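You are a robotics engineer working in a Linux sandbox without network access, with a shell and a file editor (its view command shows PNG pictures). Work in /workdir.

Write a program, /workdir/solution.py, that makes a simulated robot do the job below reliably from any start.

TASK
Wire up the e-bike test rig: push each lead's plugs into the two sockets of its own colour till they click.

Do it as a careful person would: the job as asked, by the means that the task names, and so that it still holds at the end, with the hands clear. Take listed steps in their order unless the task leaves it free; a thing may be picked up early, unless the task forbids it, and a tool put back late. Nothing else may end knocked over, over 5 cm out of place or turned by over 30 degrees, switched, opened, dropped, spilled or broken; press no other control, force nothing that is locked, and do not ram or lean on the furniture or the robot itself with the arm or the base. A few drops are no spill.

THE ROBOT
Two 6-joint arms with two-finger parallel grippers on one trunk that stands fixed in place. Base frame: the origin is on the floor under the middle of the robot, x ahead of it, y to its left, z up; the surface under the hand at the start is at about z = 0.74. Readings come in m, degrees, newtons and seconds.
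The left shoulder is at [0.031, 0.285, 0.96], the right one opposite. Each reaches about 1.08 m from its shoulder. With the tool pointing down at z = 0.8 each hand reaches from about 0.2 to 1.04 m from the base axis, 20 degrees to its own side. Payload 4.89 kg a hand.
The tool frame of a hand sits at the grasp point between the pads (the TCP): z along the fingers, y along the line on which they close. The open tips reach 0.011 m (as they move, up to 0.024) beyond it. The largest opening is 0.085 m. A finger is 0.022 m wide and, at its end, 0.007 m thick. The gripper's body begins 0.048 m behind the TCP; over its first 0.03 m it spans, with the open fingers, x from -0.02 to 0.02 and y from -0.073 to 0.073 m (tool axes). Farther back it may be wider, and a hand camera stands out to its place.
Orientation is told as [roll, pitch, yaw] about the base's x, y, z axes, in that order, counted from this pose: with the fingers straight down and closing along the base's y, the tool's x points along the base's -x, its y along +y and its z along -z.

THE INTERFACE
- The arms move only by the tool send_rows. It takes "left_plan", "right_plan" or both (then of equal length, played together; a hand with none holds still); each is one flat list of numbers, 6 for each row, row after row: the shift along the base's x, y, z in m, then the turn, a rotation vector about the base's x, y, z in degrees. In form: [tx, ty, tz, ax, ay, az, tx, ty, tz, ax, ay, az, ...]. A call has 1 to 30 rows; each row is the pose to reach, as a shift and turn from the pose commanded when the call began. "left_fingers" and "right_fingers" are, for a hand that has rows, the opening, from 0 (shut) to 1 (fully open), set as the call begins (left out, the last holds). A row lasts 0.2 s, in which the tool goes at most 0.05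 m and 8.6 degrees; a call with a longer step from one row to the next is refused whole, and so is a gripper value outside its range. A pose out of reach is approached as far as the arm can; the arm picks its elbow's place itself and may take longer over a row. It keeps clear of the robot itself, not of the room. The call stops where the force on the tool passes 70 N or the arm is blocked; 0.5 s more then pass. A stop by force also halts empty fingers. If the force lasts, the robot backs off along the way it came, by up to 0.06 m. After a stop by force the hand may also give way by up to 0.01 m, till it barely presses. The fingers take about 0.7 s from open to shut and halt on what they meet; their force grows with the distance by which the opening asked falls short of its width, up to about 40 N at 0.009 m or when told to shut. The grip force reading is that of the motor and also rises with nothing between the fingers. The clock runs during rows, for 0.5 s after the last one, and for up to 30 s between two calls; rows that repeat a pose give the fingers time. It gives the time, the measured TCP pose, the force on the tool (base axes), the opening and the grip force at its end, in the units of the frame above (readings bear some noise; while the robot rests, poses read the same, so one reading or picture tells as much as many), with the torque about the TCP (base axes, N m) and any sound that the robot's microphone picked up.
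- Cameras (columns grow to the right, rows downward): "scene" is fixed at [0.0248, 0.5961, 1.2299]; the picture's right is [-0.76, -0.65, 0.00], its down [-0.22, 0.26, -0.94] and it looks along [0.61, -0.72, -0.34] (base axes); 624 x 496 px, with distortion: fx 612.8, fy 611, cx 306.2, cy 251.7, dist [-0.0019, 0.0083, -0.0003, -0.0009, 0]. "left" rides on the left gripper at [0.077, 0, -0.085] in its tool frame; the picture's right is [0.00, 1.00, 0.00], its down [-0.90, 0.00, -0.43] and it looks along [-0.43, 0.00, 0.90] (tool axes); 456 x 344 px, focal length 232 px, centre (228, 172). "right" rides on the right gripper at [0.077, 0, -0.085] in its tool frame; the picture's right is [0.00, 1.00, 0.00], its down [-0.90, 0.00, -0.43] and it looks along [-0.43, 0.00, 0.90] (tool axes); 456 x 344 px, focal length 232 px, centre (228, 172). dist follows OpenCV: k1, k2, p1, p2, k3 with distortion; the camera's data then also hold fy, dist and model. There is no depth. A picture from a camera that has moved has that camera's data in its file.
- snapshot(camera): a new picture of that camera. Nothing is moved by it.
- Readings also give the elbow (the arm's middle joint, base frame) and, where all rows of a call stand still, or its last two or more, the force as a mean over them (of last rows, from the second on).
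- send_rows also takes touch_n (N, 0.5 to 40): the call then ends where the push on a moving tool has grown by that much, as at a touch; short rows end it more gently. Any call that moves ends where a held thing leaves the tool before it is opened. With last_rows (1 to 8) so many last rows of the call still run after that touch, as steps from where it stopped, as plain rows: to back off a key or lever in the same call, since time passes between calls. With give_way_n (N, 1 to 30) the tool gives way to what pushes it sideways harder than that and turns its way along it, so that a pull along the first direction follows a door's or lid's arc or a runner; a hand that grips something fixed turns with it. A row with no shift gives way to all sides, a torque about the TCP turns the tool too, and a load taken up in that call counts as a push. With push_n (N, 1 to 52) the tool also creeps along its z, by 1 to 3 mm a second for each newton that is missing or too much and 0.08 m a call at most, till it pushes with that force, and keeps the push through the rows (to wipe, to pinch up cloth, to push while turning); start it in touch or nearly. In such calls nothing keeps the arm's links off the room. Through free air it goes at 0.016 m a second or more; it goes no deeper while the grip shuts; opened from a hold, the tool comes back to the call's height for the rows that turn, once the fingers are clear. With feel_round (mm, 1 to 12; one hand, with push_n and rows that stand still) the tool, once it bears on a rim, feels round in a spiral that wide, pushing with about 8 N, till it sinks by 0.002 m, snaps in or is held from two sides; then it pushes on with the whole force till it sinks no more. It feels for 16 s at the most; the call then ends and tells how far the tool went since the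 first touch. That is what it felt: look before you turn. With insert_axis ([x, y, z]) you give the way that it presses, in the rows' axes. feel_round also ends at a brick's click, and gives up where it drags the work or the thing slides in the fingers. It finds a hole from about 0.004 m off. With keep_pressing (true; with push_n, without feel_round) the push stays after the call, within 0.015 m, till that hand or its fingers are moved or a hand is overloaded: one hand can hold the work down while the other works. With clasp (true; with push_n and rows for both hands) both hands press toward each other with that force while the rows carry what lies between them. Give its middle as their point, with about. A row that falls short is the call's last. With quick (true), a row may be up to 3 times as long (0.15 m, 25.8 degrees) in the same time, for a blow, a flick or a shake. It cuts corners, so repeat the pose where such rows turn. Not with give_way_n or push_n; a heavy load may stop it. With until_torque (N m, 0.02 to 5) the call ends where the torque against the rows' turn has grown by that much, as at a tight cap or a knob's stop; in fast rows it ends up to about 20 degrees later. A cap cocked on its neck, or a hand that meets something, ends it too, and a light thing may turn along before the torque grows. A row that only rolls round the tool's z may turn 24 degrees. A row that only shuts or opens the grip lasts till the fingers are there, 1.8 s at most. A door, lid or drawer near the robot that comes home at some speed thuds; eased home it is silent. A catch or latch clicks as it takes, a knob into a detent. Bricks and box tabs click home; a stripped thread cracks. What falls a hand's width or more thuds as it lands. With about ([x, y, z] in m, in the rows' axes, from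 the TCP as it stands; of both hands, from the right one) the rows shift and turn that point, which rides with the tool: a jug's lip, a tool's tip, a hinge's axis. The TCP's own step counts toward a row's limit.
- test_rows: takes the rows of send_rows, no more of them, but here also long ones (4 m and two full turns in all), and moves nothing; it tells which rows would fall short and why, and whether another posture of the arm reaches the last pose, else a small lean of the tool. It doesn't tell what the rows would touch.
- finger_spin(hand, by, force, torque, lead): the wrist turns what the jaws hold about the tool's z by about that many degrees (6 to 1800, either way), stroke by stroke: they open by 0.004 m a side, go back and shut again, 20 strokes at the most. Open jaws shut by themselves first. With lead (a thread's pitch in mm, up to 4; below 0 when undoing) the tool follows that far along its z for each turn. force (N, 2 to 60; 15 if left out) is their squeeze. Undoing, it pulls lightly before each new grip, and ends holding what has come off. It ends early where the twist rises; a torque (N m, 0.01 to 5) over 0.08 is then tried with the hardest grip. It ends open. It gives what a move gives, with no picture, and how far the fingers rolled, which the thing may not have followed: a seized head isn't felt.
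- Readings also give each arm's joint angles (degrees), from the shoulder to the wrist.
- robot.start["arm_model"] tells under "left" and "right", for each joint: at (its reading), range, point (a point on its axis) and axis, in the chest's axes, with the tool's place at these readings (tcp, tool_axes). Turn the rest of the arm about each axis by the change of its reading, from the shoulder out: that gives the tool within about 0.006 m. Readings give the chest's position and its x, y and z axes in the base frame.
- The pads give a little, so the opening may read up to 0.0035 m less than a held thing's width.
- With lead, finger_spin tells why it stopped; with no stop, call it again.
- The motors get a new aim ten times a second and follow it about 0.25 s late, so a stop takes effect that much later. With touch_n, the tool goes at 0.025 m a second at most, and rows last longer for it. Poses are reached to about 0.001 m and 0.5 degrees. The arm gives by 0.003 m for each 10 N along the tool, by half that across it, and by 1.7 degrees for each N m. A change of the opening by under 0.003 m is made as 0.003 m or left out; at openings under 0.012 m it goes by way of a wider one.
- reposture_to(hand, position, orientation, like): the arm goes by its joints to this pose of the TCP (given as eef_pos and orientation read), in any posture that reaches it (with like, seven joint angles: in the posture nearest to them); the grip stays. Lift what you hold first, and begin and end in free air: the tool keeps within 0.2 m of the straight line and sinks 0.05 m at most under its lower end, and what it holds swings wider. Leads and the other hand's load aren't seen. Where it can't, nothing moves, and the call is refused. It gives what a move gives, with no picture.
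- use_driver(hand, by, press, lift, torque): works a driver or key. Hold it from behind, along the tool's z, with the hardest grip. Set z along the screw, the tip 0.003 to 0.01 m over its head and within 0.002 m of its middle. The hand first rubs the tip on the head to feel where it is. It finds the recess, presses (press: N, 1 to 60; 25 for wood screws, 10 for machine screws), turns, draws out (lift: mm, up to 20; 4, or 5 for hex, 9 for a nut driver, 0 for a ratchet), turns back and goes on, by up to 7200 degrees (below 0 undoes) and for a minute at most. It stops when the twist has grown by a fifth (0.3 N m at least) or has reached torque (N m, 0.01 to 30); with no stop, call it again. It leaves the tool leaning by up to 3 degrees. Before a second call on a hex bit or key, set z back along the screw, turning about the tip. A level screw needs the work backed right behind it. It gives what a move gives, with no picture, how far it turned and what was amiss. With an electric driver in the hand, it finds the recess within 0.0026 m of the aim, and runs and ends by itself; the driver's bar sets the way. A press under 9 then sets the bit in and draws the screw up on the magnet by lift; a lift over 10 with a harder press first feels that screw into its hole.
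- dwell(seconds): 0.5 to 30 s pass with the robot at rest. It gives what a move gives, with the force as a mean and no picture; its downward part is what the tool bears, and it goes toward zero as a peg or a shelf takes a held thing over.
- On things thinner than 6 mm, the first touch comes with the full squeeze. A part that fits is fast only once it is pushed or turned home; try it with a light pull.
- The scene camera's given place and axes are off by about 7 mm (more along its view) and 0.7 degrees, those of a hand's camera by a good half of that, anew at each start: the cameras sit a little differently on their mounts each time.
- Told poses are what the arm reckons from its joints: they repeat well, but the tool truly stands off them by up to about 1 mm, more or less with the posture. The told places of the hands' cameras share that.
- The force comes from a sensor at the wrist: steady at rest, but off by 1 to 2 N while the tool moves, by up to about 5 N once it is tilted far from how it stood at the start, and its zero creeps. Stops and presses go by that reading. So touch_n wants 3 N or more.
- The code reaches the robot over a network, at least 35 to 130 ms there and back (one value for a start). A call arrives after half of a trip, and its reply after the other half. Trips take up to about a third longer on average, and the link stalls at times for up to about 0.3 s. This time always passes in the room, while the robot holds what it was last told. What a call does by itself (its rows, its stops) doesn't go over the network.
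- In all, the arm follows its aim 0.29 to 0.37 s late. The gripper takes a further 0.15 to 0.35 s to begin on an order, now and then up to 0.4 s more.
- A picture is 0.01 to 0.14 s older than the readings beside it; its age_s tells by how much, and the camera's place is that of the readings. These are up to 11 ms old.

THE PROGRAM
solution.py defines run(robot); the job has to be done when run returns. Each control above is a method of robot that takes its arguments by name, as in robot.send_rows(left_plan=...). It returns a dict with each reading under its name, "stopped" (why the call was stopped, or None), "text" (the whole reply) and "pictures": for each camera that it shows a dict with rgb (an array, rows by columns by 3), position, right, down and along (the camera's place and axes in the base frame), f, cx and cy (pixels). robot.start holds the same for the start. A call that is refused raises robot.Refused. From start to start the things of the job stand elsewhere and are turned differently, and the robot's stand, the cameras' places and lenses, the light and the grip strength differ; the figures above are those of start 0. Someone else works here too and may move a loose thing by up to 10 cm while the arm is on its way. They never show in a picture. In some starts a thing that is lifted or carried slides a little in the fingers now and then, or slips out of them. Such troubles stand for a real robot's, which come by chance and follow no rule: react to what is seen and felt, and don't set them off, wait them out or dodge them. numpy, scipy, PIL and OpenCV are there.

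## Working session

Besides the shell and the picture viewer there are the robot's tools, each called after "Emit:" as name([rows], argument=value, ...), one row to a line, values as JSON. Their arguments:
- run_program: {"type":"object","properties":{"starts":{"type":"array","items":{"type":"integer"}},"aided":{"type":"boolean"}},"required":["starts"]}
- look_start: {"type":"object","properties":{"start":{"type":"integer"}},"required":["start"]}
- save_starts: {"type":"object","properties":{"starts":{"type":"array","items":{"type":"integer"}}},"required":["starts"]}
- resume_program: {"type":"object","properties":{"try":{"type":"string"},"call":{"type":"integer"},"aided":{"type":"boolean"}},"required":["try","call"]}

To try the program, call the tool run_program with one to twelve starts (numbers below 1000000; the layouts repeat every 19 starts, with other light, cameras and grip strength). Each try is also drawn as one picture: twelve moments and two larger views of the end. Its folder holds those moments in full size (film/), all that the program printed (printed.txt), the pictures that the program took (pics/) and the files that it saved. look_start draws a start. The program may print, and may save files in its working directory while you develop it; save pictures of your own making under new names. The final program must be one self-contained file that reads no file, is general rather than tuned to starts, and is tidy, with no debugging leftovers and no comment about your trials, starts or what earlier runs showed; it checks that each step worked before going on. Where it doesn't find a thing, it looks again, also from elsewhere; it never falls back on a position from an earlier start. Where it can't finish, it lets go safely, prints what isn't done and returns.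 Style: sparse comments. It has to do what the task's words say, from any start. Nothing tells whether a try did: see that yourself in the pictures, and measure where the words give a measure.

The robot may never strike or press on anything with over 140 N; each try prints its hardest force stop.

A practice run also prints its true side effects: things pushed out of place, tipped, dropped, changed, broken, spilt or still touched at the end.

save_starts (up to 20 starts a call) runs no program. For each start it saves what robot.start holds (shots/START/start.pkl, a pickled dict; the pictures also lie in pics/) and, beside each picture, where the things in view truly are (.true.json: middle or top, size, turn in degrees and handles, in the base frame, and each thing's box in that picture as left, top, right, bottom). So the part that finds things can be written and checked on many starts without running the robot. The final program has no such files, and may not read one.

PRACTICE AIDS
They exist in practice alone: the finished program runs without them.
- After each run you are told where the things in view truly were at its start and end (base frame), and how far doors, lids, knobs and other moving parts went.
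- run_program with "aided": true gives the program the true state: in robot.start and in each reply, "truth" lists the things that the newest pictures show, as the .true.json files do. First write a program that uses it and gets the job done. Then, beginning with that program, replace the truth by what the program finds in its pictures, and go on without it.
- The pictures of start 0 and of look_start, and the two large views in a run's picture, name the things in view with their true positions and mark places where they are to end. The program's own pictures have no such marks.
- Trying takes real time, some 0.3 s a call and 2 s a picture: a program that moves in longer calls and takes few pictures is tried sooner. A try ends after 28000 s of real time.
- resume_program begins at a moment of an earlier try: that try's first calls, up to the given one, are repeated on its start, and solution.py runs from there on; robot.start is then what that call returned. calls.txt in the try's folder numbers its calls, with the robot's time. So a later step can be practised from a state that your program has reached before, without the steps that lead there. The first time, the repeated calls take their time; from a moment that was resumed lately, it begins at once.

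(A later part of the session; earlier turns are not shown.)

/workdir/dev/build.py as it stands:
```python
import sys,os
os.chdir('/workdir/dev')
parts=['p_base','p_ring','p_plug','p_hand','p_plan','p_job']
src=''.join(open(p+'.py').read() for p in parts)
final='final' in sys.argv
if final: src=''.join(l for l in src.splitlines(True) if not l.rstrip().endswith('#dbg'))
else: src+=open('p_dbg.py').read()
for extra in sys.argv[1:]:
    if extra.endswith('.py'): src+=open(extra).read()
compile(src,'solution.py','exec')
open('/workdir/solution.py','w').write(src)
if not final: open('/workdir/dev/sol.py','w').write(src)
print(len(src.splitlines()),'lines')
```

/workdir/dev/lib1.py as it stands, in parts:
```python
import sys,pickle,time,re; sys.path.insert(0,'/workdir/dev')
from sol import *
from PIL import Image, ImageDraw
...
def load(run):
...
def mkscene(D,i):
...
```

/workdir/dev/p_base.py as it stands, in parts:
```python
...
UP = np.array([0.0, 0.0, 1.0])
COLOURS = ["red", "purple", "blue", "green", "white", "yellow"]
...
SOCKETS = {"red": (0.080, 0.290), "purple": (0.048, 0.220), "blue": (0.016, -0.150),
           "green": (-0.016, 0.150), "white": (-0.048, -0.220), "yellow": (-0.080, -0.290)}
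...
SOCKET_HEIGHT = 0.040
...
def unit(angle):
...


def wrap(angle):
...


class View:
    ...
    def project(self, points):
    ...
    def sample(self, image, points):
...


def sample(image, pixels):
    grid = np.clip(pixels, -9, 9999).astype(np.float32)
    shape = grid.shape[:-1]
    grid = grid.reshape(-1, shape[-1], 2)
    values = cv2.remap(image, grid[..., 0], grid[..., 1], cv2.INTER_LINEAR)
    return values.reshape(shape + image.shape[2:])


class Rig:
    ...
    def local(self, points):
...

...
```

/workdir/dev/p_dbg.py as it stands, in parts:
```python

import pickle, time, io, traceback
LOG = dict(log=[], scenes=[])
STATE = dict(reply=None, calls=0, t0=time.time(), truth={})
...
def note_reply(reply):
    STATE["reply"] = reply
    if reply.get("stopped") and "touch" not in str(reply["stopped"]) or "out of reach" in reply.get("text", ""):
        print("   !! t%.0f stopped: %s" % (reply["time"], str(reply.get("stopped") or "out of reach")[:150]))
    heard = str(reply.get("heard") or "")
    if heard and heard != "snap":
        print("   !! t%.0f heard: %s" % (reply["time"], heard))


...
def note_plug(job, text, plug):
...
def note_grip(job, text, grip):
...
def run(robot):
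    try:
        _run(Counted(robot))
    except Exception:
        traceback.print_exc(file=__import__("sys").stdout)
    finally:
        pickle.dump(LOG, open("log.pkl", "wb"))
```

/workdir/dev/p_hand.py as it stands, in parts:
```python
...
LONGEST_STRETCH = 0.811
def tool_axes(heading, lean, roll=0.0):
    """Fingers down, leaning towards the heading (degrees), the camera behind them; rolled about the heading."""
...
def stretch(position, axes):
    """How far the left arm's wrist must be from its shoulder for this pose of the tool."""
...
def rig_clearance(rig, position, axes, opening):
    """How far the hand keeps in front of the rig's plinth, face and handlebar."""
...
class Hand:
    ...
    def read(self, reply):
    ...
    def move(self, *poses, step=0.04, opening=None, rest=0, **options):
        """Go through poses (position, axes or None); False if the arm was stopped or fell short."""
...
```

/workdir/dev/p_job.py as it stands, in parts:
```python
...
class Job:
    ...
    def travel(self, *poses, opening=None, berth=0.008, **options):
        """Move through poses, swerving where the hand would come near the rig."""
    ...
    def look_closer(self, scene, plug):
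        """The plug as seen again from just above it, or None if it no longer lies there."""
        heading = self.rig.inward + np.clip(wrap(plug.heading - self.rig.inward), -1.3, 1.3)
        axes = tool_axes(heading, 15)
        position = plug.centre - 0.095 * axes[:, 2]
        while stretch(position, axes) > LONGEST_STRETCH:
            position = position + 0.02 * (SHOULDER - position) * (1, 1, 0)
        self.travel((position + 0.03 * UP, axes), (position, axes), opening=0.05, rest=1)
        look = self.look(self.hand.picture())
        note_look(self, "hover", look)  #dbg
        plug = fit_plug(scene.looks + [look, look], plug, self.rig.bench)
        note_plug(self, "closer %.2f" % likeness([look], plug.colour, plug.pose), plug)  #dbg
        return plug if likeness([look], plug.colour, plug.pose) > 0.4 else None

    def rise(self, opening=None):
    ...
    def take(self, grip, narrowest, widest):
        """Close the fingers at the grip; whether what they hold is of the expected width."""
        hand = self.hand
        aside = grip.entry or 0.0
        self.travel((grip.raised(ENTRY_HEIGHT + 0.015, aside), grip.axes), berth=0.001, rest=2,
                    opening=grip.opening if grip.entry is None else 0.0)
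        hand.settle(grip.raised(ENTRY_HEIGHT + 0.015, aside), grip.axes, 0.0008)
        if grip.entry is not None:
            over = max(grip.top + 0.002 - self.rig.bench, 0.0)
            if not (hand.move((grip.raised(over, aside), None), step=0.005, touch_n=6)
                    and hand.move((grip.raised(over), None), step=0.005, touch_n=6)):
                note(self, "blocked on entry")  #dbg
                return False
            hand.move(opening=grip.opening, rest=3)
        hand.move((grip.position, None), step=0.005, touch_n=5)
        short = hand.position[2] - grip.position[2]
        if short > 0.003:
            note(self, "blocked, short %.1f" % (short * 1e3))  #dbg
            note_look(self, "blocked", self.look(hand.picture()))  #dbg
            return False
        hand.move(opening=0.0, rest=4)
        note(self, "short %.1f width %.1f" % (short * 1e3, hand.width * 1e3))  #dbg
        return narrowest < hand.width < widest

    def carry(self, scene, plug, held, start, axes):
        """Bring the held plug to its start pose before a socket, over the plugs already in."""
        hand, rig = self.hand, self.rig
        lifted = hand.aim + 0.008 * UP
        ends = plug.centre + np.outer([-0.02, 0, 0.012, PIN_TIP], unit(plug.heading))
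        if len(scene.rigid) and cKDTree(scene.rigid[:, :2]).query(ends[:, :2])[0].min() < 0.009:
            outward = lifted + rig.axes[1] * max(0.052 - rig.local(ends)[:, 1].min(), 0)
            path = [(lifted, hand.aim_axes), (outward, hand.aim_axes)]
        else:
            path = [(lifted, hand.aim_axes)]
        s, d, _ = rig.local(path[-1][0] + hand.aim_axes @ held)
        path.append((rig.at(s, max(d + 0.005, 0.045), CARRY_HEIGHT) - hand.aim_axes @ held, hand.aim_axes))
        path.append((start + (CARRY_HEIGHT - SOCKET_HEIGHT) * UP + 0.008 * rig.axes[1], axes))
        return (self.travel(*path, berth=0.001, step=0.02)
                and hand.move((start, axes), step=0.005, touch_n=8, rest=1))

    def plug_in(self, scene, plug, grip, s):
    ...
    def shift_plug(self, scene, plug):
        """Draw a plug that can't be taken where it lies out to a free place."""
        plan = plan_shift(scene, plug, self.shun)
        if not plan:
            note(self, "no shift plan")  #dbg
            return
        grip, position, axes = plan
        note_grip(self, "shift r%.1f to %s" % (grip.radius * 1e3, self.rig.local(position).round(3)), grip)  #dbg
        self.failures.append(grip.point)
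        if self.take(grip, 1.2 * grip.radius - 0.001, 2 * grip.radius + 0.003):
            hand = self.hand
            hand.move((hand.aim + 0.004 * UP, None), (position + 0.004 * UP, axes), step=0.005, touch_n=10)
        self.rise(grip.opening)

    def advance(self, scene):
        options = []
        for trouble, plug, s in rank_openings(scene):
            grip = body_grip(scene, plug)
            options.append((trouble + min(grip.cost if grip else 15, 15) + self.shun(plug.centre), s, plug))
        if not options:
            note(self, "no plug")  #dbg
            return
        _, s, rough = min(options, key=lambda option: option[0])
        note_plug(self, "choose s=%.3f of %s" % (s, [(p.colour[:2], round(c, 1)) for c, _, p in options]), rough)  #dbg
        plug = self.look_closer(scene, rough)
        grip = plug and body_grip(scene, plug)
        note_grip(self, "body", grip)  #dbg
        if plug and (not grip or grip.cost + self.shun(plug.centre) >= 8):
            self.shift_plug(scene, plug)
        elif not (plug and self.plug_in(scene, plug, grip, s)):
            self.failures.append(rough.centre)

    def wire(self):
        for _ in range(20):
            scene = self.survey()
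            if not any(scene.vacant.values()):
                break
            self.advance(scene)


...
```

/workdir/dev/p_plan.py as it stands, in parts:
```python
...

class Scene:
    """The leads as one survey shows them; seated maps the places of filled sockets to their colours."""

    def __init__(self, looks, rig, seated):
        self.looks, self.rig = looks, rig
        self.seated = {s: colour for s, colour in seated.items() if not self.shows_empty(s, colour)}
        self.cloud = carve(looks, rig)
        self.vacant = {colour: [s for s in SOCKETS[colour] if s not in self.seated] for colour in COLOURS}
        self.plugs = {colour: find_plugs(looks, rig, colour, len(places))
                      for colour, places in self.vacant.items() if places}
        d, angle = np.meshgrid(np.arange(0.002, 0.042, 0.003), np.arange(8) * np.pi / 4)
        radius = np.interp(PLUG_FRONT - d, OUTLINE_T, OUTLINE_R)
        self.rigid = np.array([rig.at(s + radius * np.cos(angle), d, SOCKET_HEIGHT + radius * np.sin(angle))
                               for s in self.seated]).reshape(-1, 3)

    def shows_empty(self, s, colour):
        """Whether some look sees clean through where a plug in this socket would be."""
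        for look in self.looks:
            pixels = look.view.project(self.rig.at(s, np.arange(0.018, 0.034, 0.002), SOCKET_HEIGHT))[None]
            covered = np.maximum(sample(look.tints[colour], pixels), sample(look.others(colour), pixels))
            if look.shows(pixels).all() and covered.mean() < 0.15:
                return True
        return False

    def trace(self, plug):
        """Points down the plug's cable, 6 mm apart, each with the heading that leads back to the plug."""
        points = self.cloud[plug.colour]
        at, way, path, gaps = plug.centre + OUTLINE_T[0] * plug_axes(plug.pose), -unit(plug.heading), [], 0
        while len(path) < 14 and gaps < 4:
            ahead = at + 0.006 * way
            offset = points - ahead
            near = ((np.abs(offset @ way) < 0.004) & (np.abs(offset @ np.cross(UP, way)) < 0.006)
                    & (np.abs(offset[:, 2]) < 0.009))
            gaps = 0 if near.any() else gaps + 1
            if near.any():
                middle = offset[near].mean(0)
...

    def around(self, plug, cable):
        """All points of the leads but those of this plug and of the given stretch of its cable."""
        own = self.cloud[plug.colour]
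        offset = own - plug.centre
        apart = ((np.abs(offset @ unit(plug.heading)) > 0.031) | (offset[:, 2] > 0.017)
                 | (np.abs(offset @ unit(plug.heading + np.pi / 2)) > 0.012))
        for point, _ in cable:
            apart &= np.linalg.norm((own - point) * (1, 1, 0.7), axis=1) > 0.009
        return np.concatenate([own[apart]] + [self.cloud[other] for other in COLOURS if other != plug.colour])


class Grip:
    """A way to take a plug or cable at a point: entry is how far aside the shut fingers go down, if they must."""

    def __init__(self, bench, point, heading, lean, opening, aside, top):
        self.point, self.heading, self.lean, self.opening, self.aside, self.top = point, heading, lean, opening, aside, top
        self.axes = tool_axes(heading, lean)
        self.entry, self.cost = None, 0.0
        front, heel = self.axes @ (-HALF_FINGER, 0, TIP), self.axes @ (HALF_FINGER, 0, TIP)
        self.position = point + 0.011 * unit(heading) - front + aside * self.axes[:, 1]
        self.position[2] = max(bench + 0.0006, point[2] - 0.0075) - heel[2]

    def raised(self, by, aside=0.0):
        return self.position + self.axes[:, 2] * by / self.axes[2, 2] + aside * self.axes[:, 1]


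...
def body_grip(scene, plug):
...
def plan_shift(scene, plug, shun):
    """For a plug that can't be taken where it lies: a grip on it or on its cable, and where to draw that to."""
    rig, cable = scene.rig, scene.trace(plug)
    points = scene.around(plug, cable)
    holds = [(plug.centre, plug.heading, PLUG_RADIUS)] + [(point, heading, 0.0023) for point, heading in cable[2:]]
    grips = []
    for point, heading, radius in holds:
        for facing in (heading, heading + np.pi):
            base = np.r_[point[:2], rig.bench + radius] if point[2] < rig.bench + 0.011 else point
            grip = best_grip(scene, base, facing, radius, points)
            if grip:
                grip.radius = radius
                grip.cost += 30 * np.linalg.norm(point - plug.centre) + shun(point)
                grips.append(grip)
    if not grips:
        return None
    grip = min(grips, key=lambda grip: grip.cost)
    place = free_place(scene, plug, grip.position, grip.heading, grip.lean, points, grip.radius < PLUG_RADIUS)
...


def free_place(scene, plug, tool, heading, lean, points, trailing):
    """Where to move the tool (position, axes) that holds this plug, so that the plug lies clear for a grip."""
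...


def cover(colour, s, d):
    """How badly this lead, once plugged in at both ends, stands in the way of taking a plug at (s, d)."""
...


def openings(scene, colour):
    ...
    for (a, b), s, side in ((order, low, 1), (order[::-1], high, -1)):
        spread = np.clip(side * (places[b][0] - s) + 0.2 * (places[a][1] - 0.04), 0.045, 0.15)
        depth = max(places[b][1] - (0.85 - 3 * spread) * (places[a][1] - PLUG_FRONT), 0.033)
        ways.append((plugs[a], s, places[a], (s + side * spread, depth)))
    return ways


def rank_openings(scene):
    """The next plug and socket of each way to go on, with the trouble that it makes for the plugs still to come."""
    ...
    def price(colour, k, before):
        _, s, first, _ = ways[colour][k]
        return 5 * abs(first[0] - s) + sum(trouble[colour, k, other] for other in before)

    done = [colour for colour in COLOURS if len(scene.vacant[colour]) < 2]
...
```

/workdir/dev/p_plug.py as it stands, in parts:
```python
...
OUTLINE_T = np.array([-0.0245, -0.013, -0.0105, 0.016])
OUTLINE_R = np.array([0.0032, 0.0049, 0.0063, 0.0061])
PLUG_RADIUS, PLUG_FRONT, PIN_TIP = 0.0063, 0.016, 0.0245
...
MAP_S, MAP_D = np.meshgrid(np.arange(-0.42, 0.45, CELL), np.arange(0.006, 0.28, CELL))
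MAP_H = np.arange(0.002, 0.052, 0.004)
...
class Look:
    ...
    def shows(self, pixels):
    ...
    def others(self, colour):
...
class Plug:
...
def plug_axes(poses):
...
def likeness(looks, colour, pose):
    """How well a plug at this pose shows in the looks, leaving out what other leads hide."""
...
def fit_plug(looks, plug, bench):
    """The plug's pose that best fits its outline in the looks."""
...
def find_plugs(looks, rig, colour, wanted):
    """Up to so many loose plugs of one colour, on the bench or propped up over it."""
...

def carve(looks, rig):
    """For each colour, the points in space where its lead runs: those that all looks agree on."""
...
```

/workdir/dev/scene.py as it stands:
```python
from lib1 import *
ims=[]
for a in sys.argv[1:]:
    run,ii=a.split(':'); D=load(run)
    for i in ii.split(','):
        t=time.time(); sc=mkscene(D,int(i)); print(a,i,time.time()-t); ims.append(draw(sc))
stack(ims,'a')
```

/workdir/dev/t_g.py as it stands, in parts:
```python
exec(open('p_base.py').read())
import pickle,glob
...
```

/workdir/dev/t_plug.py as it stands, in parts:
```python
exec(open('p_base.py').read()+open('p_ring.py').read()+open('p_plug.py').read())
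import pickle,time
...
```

View /workdir/view/a.png

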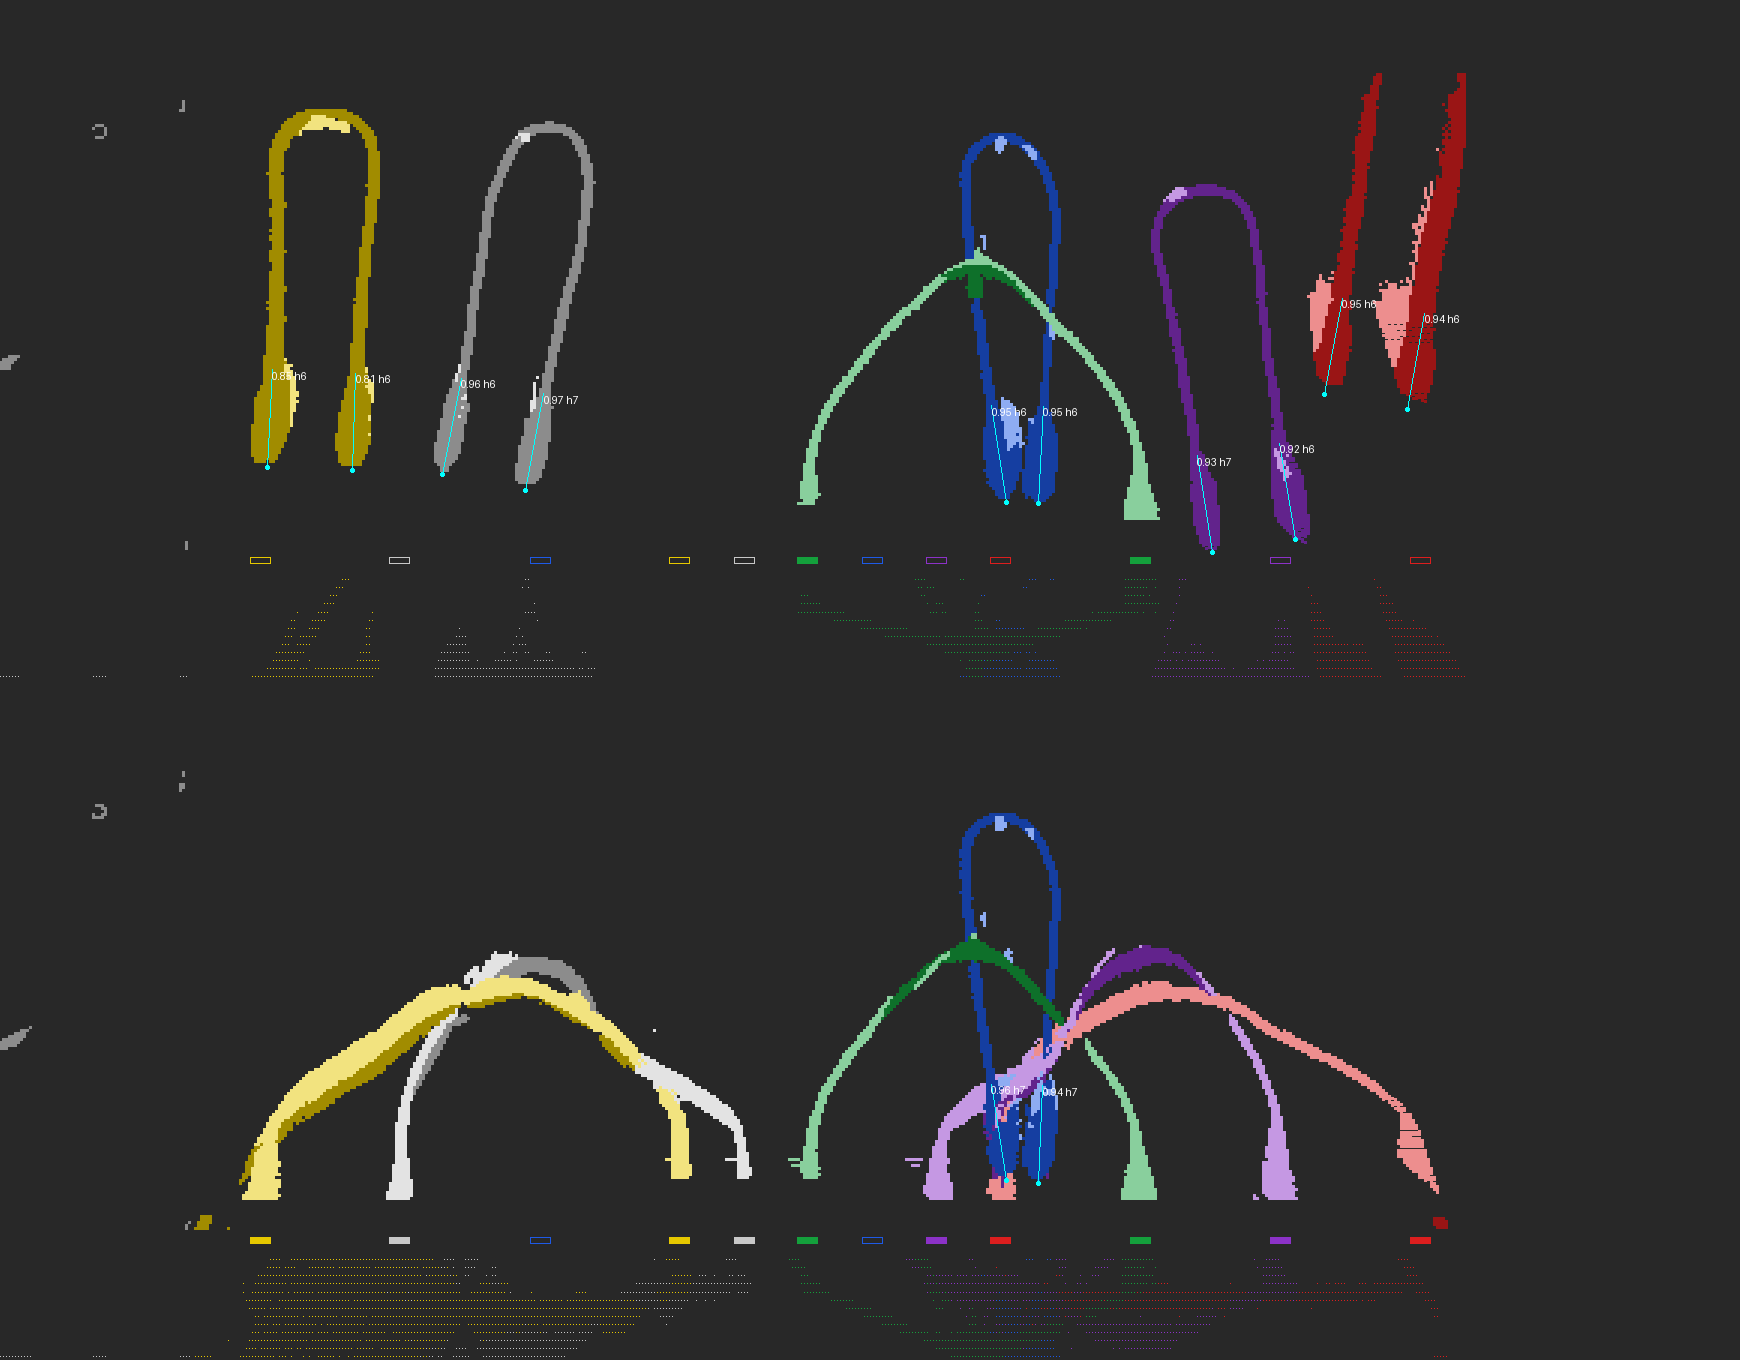

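View /workdir/view/b.png

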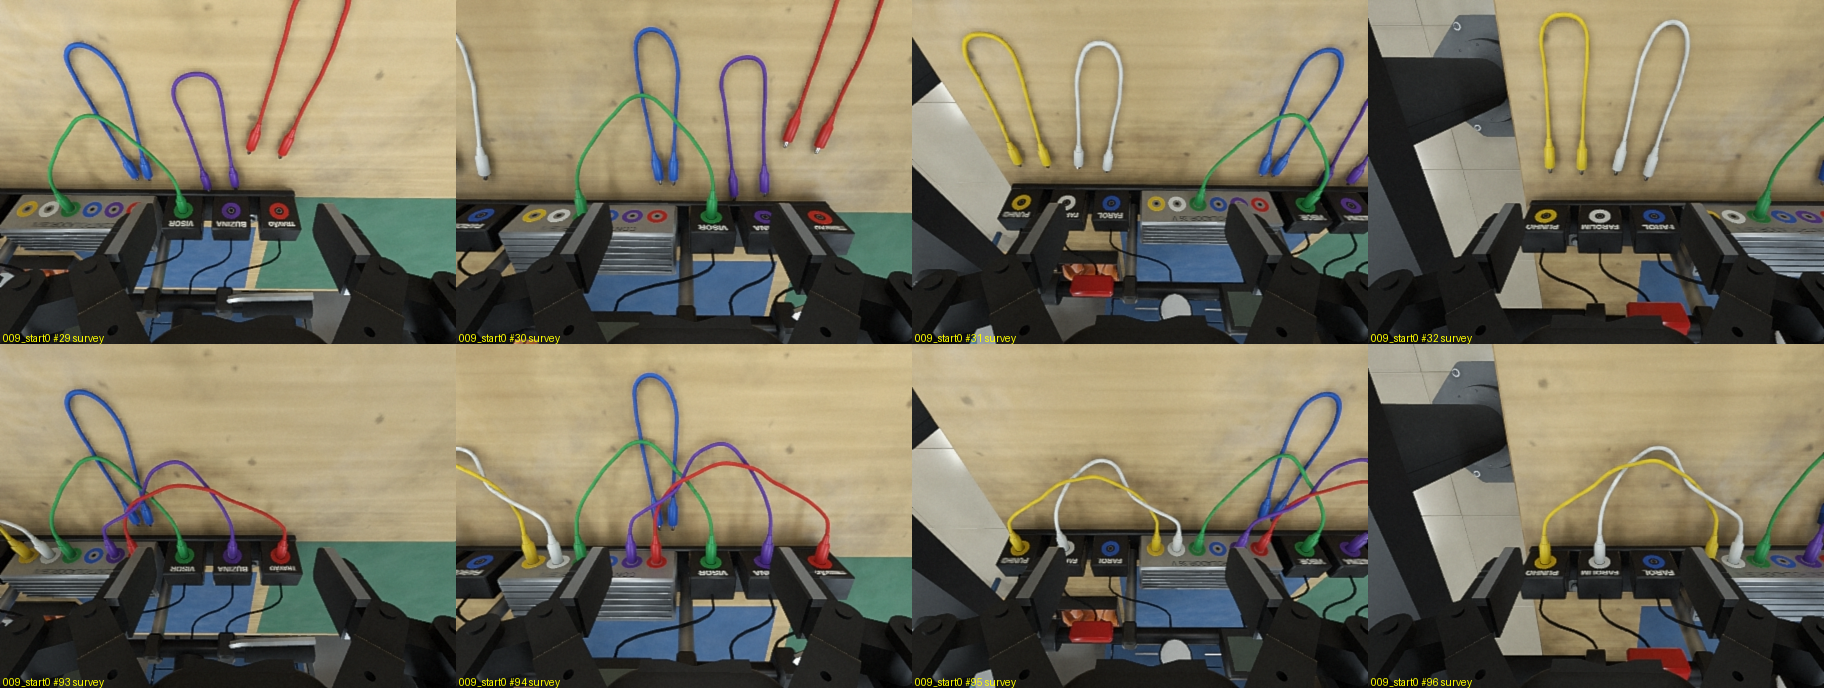

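```bash
cd /workdir/dev; python - <<'E'
s=open('p_plug.py').read()
i=s.index('def carve(')
s=s[:i]+'''def plug_skin(pose):
    """Points all over a plug's surface."""
    t, angle = (a.reshape(-1, 1) for a in np.meshgrid(np.linspace(OUTLINE_T[0], PLUG_FRONT, 16), np.arange(12) * np.pi / 6))
    axis, side = plug_axes(pose), unit(pose[3] + np.pi / 2)
    spokes = np.cos(angle) * side + np.sin(angle) * np.cross(axis, side)
    return pose[:3] + t * axis + np.interp(t, OUTLINE_T, OUTLINE_R) * spokes


def carve(looks, rig, plugs):
    """For each colour, the points in space where its cable runs: those that all looks agree on."""
    grid = rig.at(MAP_S, MAP_D, MAP_H[:, None, None])
    index = np.nonzero((MAP_D > 0.035) | (MAP_H < 0.012)[:, None, None])
    for look in looks:
        at = look.view.project(grid[index])[None]
        keep = ((sample(look.others(None), at) > 0.3) | ~look.shows(at))[0]
        index = tuple(axis[keep] for axis in index)
    pixels = [look.view.project(grid[index]) for look in looks]
    shown = np.array([look.shows(at) for look, at in zip(looks, pixels)])
    cloud = {}
    for colour in COLOURS:
        depths = []
        for look, at in zip(looks, pixels):
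            mask = look.masks[colour].astype(np.uint8)
            for plug in plugs:
                hull = cv2.convexHull(look.view.project(plug_skin(plug.pose)).round().astype(np.int32))
                if plug.colour == colour:
                    cv2.polylines(cv2.fillConvexPoly(mask, hull, 0), [hull], True, 0, 2)
            inside = cv2.distanceTransform(mask, cv2.DIST_L2, 3) - cv2.distanceTransform(1 - mask, cv2.DIST_L2, 3)
            depths.append(ndimage.map_coordinates(inside.clip(-1.5), at.T[::-1], order=1, cval=-1.5))
        depths = np.array(depths)
        hits = ((depths > -0.5) & shown).sum(0)
        agreed = (hits >= 2) & (2 * hits >= shown.sum(0)) | (hits == 1) & (shown.sum(0) == 1) & (index[0] == 0)
        core = np.full(grid.shape[:3], -9.0, np.float32)
        core[index] = np.where(agreed, (depths * shown).sum(0) / np.maximum(shown.sum(0), 1), -9)
        cloud[colour] = grid[(core > 0.2) & (core >= ndimage.maximum_filter1d(core, 5, axis=0))]
    return cloud
'''
s=s.replace('''    grid = np.clip(pixels''','''    grid = np.clip(pixels''')
open('p_plug.py','w').write(s)

s=open('p_base.py').read()
s=s.replace('''def sample(image, pixels):
    grid = np.clip(pixels, -9, 9999).astype(np.float32)
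    shape = grid.shape[:-1]
    grid = grid.reshape(-1, shape[-1], 2)
    values = cv2.remap(image, grid[..., 0], grid[..., 1], cv2.INTER_LINEAR)
    return values.reshape(shape + image.shape[2:])
''','''def sample(image, pixels):
    """The image's values at pixels (column, row), 0 outside it."""
    grid = np.clip(pixels, -9, 9999).astype(np.float32).reshape(-1, 2)
    rows = np.resize(grid, (len(grid) // 256 + 1, 256, 2))
    values = cv2.remap(image, rows, None, cv2.INTER_LINEAR).reshape((-1,) + image.shape[2:])
    return values[:len(grid)].reshape(pixels.shape[:-1] + image.shape[2:])
''')
open('p_base.py','w').write(s)
s=open('p_plug.py').read()
s=s.replace('''        at = look.view.project(grid[index])[None]
        keep = ((sample(look.others(None), at) > 0.3) | ~look.shows(at))[0]
''','''        at = look.view.project(grid[index])
        keep = (sample(look.others(None), at) > 0.3) | ~look.shows(at)
''')
open('p_plug.py','w').write(s)

s=open('p_plan.py').read()
a=s.index('class Scene:'); b=s.index('    def shows_empty')
s=s[:a]+'''class Scene:
    """The leads as one survey shows them; seated maps the places of filled sockets to their colours."""

    def __init__(self, looks, rig, seated):
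        self.looks, self.rig = looks, rig
        self.seated = {s: colour for s, colour in seated.items() if not self.shows_empty(s, colour)}
        self.vacant = {colour: [s for s in SOCKETS[colour] if s not in self.seated] for colour in COLOURS}
        self.plugs = {colour: find_plugs(looks, rig, colour, len(places))
                      for colour, places in self.vacant.items() if places}
        self.home = [Plug(colour, np.r_[rig.at(s, PLUG_FRONT, SOCKET_HEIGHT), rig.inward, 0], 1.0)
                     for s, colour in self.seated.items()]
        self.rigid = np.array([plug_skin(plug.pose) for plug in self.home]).reshape(-1, 3)
        self.cloud = carve(looks, rig, self.loose() + self.home)

    def loose(self):
        return [plug for plugs in self.plugs.values() for plug in plugs]

    def refine(self, look, plug):
        """Take in a close look at a plug; its better pose, or None if it no longer lies there."""
        self.looks = self.looks + [look]
        better = fit_plug(self.looks + [look], plug, self.rig.bench)
        if likeness([look], plug.colour, better.pose) < 0.4:
            return None
        self.plugs[plug.colour] = [better if other is plug else other for other in self.plugs[plug.colour]]
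        self.cloud = carve(self.looks, self.rig, self.loose() + self.home)
        return better

'''+s[b:]
a=s.index('    def around(self'); b=s.index('class Grip:')
s=s[:a]+'''    def around(self, plug, cable):
        """All points of the leads but those of this plug and of the given stretch of its cable."""
        own = self.cloud[plug.colour]
        for point in [point for point, _ in cable] + list(plug.centre + np.outer([-0.024, -0.012, 0, 0.012], plug_axes(plug.pose))):
            own = own[np.linalg.norm((own - point) * (1, 1, 0.6), axis=1) > 0.01]
        return np.concatenate([own] + [self.cloud[other] for other in COLOURS if other != plug.colour]
                              + [plug_skin(other.pose) for other in self.loose() if other is not plug])


'''+s[b:]
a=s.index('def free_place('); b=s.index('def cover(')
s=s[:a]+'''def at_rest(spread):
    """Distance from the face and splay of a loose plug that lies so far beside its lead's seated one."""
    return 0.027 + 2.4 * spread ** 2, 5.5 * spread


def free_place(scene, plug, grip, points):
    """Where to move the tool (position, axes) that holds this plug or its cable, so that the plug lies clear."""
    rig, best = scene.rig, (np.inf, None)
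    s, d, _ = rig.local(plug.centre)
    splay = wrap(plug.heading - rig.inward)
    anchors = [a for a in SOCKETS[plug.colour] if a in scene.seated]
    if anchors:
        side = np.sign(scene.vacant[plug.colour][0] - anchors[0])
        places = [(anchors[0] + x, *at_rest(x), 3.0 * (x * side < 0)) for x in np.arange(-0.17, 0.171, 0.01)]
    else:
        places = [(s + ds, d + dd, splay * share, 10 * max(dd, 0)) for share in (1, 0.5, 0)
                  for ds in np.arange(-0.09, 0.091, 0.015) for dd in np.arange(-0.09, 0.091, 0.015) if 0.04 < d + dd < 0.17]
    fixed = np.concatenate([points, scene.rigid, [(9, 9, 9)]])
    everything = cKDTree(fixed[:, :2])
    hanging = cKDTree(fixed[fixed[:, 2] > rig.bench + 0.018, :2])
    for new_s, new_d, new_splay, cost in places:
        centre, heading, turn = rig.at(new_s, new_d, PLUG_RADIUS), rig.inward + new_splay, new_splay - splay
        tool = centre + Rotation.from_rotvec(turn * UP).apply(grip.position - plug.centre)
        tool[2] = grip.position[2]
        axes, way = tool_axes(grip.heading + turn, grip.lean), np.linalg.norm(tool - grip.position)
        body = centre + np.outer([-0.012, 0, 0.012], unit(heading))
        brushed = hanging.query(np.linspace(grip.position, tool, 20)[:, :2])[0] < 0.01
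        dragged = way * (1 - brushed.argmax() / 20) * brushed.any()
        cost += (300 * max(0.028 - everything.query(body[:, :2])[0].min(), 0) + 10 * way + 0.5 * abs(turn)
                 + 40 * dragged + 300 * max(dragged - 0.04, 0) + 4 * max(abs(new_splay) - 0.9, 0)
                 + 200 * max(0.03 - np.hypot(new_s - s, new_d - d) - 0.03 * abs(turn), 0))
        if (cost < best[0] and -0.31 < new_s < 0.36 and abs(wrap(grip.heading + turn - rig.inward)) < np.radians(100)
                and stretch(centre + 0.02 * UP, tool_axes(heading, 15)) < LONGEST_STRETCH - 0.012
                and stretch(tool, axes) < LONGEST_STRETCH and rig_clearance(rig, tool, axes, 0.03) > 0.004):
            best = (cost, (tool, axes))
    return best


'''+s[b:]
a=s.index('    if not grips:\n        return None\n    grip = min'); b=s.index('def at_rest(')
s=s[:a]+'''    plans = []
    for grip in sorted(grips, key=lambda grip: grip.cost)[:5]:
        cost, pose = free_place(scene, plug, grip, points)
        if pose:
            plans.append((grip.cost + cost, grip, pose))
    return min(plans, key=lambda plan: plan[0], default=None)


'''+s[b:]
s=s.replace('''        spread = np.clip(side * (places[b][0] - s) + 0.2 * (places[a][1] - 0.04), 0.045, 0.15)
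        depth = max(places[b][1] - (0.85 - 3 * spread) * (places[a][1] - PLUG_FRONT), 0.033)
        ways.append((plugs[a], s, places[a], (s + side * spread, depth)))
''','''        spread = np.clip(side * (places[b][0] - s) + 0.01, 0.0, 0.16)
        ways.append((plugs[a], s, places[a], (s + side * spread, at_rest(spread)[0])))
''')
s=s.replace('''        _, s, first, _ = ways[colour][k]
        return 5 * abs(first[0] - s) + sum(trouble[colour, k, other] for other in before)
''','''        _, s, first, second = ways[colour][k]
        cramped = np.interp(abs(second[0] - s), [0.025, 0.055], [5, 0]) * (second is not first)
        return 3 * abs(first[0] - s) + cramped + sum(trouble[colour, k, other] for other in before)
''')
s=s.replace("np.arange(0.018, 0.034, 0.002), SOCKET_HEIGHT))[None]","np.arange(0.018, 0.034, 0.002), SOCKET_HEIGHT))")
open('p_plan.py','w').write(s)

s=open('p_job.py').read()
s=s.replace('''        plug = fit_plug(scene.looks + [look, look], plug, self.rig.bench)
        note_plug(self, "closer %.2f" % likeness([look], plug.colour, plug.pose), plug)  #dbg
        return plug if likeness([look], plug.colour, plug.pose) > 0.4 else None
''','''        return scene.refine(look, plug)
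''')
s=s.replace('''        grip, position, axes = plan
        note_grip(self, "shift r%.1f to %s" % (grip.radius * 1e3, self.rig.local(position).round(3)), grip)  #dbg
''','''        _, grip, (position, axes) = plan
        note_grip(self, "shift r%.1f cost %.1f to %s" % (grip.radius * 1e3, plan[0], self.rig.local(position).round(3)), grip)  #dbg
''')
s=s.replace("step=0.005, touch_n=10)","step=0.005, touch_n=6)")
s=s.replace('''        return (self.travel(*path, berth=0.001, step=0.02)
                and hand.move((start, axes), step=0.005, touch_n=8, rest=1))
''','''        return self.travel(*path, (start, axes), berth=0.001, step=0.02, touch_n=8, rest=1)
''')
s=s.replace('''        note_plug(self, "choose s=%.3f of %s" % (s, [(p.colour[:2], round(c, 1)) for c, _, p in options]), rough)  #dbg
        plug = self.look_closer(scene, rough)
''','''        plug = self.look_closer(scene, rough)
        note_plug(self, ("" if plug else "GONE ") + "to %.0f [%s]" % (s * 1e3, " ".join("%s%.0f" % (p.colour[0], c) for c, _, p in options)), plug or rough)  #dbg
''')
s=s.replace("range(20):\n            scene","range(24):\n            scene")
open('p_job.py','w').write(s)
s=open('p_dbg.py').read()
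s=s.replace('''    if reply.get("stopped") and "touch" not in str(reply["stopped"]) or "out of reach" in reply.get("text", ""):
        print("   !! t%.0f stopped: %s" % (reply["time"], str(reply.get("stopped") or "out of reach")[:150]))''','''    if reply.get("stopped") or "out of reach" in reply.get("text", ""):
        text = str(reply.get("stopped") or "out of reach")
        print("   !! t%.0f %s F %s" % (reply["time"], "touch" if "as much as was asked" in text else text[:150], reply["left_ft_force"]))''')
s=s.replace('''        pickle.dump(LOG, open("log.pkl", "wb"))''','''        pickle.dump(LOG, open("log.pkl", "wb"))''')
# keep the reply short: detail goes to a file
s=s.replace('''import pickle, time, io, traceback
''','''import pickle, time, io, traceback, builtins
TRACE = io.StringIO()


def print(*a, **k):
    builtins.print(*a, file=TRACE)


''')
s=s.replace('''        traceback.print_exc(file=__import__("sys").stdout)
    finally:
''','''        print(traceback.format_exc())
    finally:
        open("trace.txt", "w").write(TRACE.getvalue())
        builtins.print("\\n".join(TRACE.getvalue().splitlines()[-2:]))
''')
open('p_dbg.py','w').write(s)
E
python build.py; python scene.py 009_start0:29,93; cat > t_plan.py <<'E'
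from lib1 import *
run,ii=sys.argv[1].split(':'); D=load(run); rig=D['R']
for i in ii.split(','):
    sc=mkscene(D,int(i)); print('--',i)
    opts=[]
    for tr,p,s in rank_openings(sc):
        g=body_grip(sc,p); opts.append((tr+min(g.cost if g else 15,15),p,s,g,tr))
    for c,p,s,g,tr in sorted(opts,key=lambda o:o[0])[:4]: print(p.colour,rig.local(p.centre),round(p.score,2),s,round(tr,1),g and (round(float(g.cost),1),g.entry and round(g.entry*1e3),g.lean))
    c,p,s,g,tr=min(opts,key=lambda o:o[0])
    if not g or g.cost>8:
        t=time.time(); pl=plan_shift(sc,p,lambda p:0); print('shift',pl and (round(pl[0],1),rig.local(pl[1].point),rig.local(pl[2][0])),time.time()-t)
E
python t_plan.py 009_start0:0,7,12,29,93,105
```

```text
1111 lines
```

View /workdir/view/a.png

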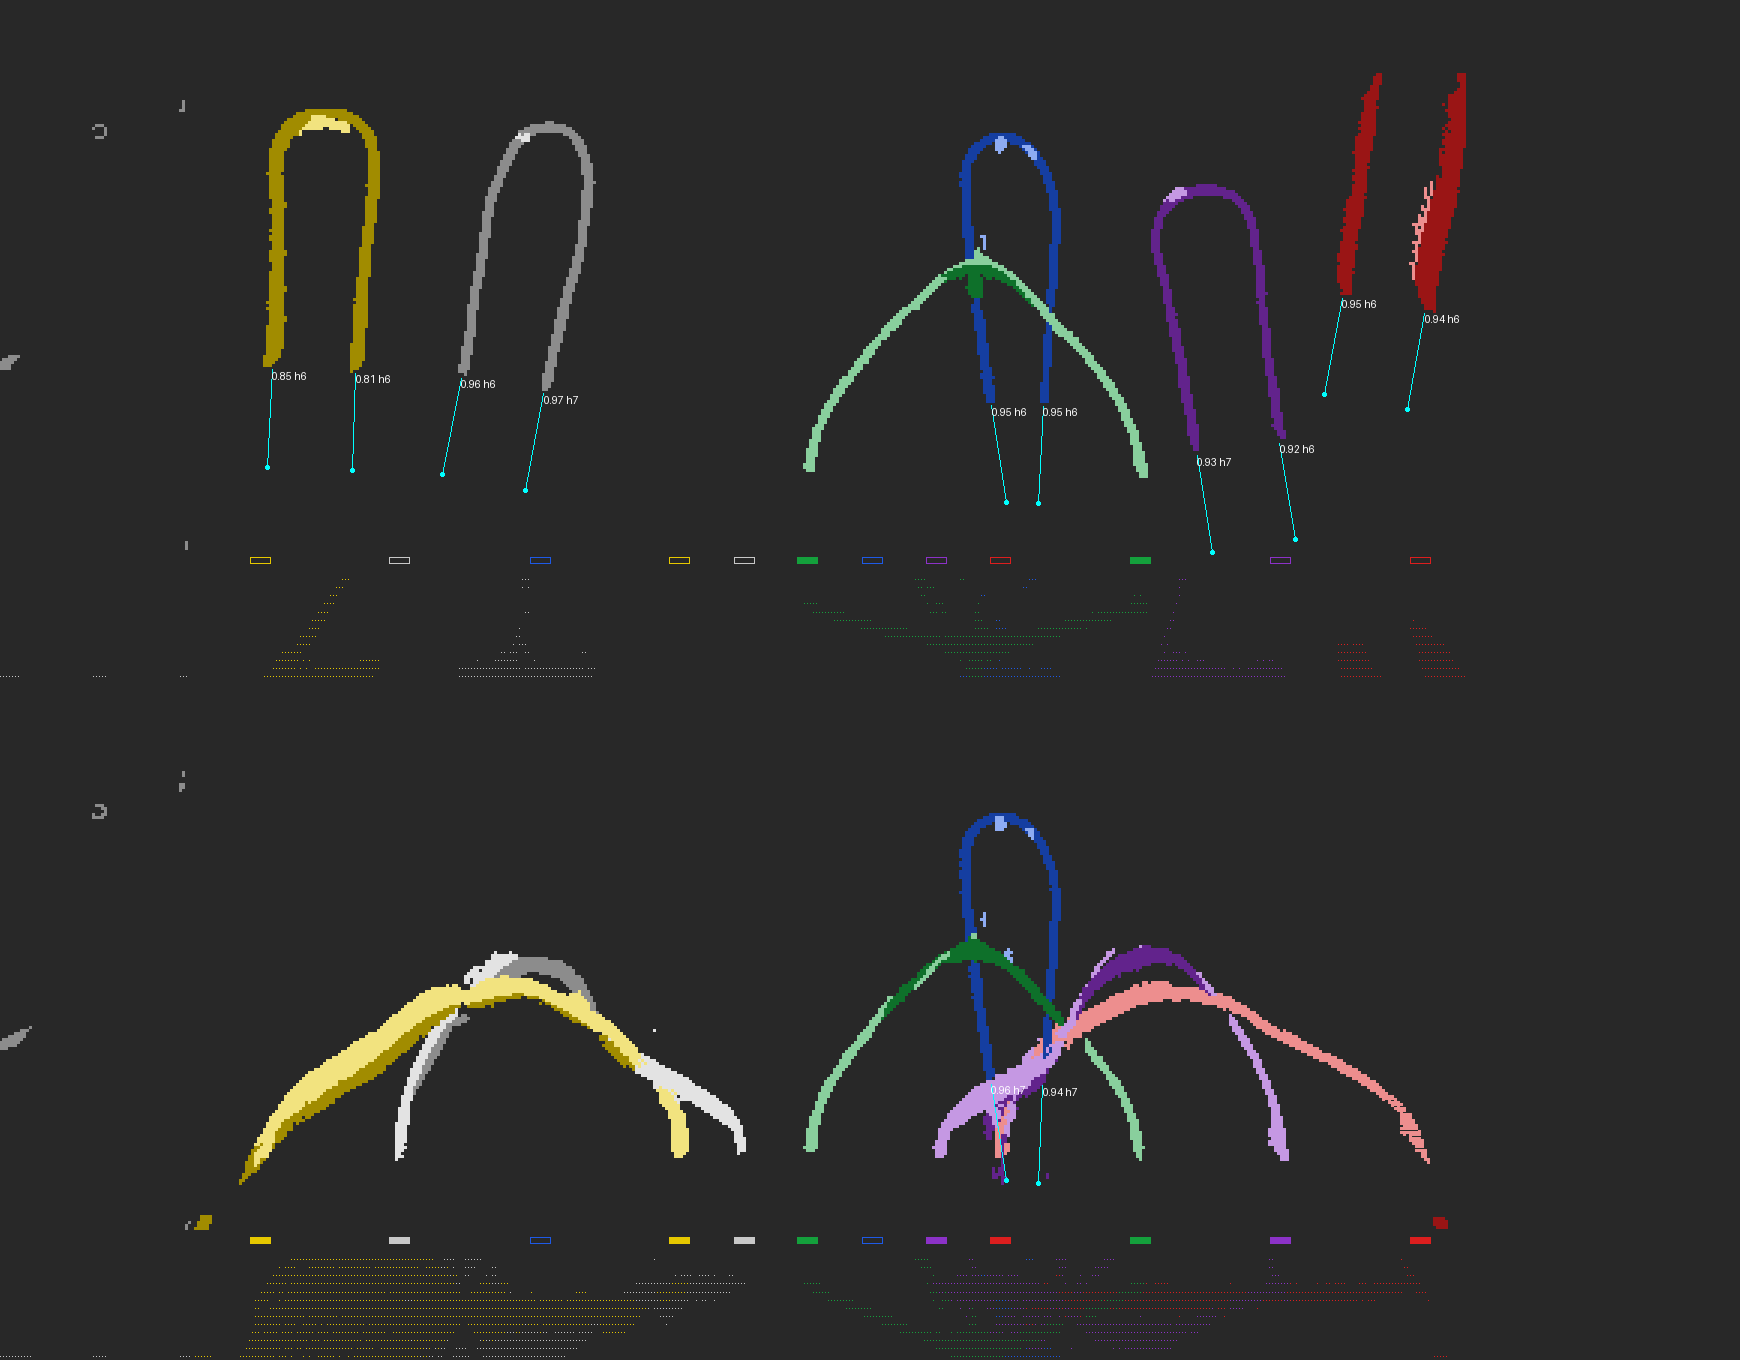

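```bash
cd /workdir/dev; sed -i 's/^from sol import \*/from sol import *\nfrom builtins import print/' lib1.py; python t_plan.py 009_start0:0,7,12,29,93,105
```

```text
-- 0
green [-0.018  0.042  0.006] 0.92 0.15 4.6 (0.0, None, 15)
yellow [-0.285  0.071  0.007] 0.84 -0.29 4.6 (0.0, None, 15)
yellow [-0.243  0.07   0.007] 0.81 -0.08 5.1 (0.0, None, 15)
white [-0.194  0.067  0.007] 0.97 -0.22 6.2 (0.0, None, 15)
-- 7
green [-0.008  0.024  0.007] 0.84 0.15 -45.3 None
yellow [-0.285  0.071  0.006] 0.82 -0.29 4.2 (0.0, None, 15)
yellow [-0.243  0.069  0.006] 0.81 -0.08 4.7 (0.0, None, 15)
white [-0.194  0.067  0.007] 0.97 -0.22 5.3 (0.0, None, 15)
shift (np.float64(1.6), array([0.005, 0.064, 0.002]), array([0.014, 0.078, 0.026])) 0.07897043228149414
-- 12
green [0.058 0.053 0.007] 0.94 0.15 -45.6 (13.7, None, 35)
yellow [-0.285  0.071  0.006] 0.83 -0.29 4.2 (0.0, None, 15)
yellow [-0.243  0.069  0.006] 0.8 -0.08 4.6 (0.0, None, 15)
white [-0.194  0.066  0.006] 0.95 -0.22 5.2 (0.0, None, 15)
shift (np.float64(1.6), array([0.039, 0.091, 0.002]), array([0.021, 0.079, 0.026])) 0.094207763671875
-- 29
yellow [-0.285  0.071  0.006] 0.85 -0.29 4.1 (0.0, None, 15)
yellow [-0.243  0.069  0.006] 0.81 -0.08 4.6 (0.0, None, 15)
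white [-0.194  0.067  0.006] 0.96 -0.22 5.2 (0.0, None, 15)
white [-0.153  0.059  0.007] 0.97 -0.048 5.4 (0.0, None, 15)
-- 93
blue [0.08  0.054 0.007] 0.96 -0.15 7.0 (25.9, 28, 15)
blue [0.1   0.053 0.007] 0.94 0.016 8.9 (16.7, 4, 15)
shift (np.float64(3.0), array([0.073, 0.096, 0.002]), array([0.019, 0.102, 0.026])) 0.2758595943450928
-- 105
blue [0.003 0.047 0.012] 0.95 0.016 -43.6 None
shift (np.float64(5.5), array([-0.034,  0.115,  0.031]), array([-0.058,  0.141,  0.05 ])) 0.10960650444030762
```

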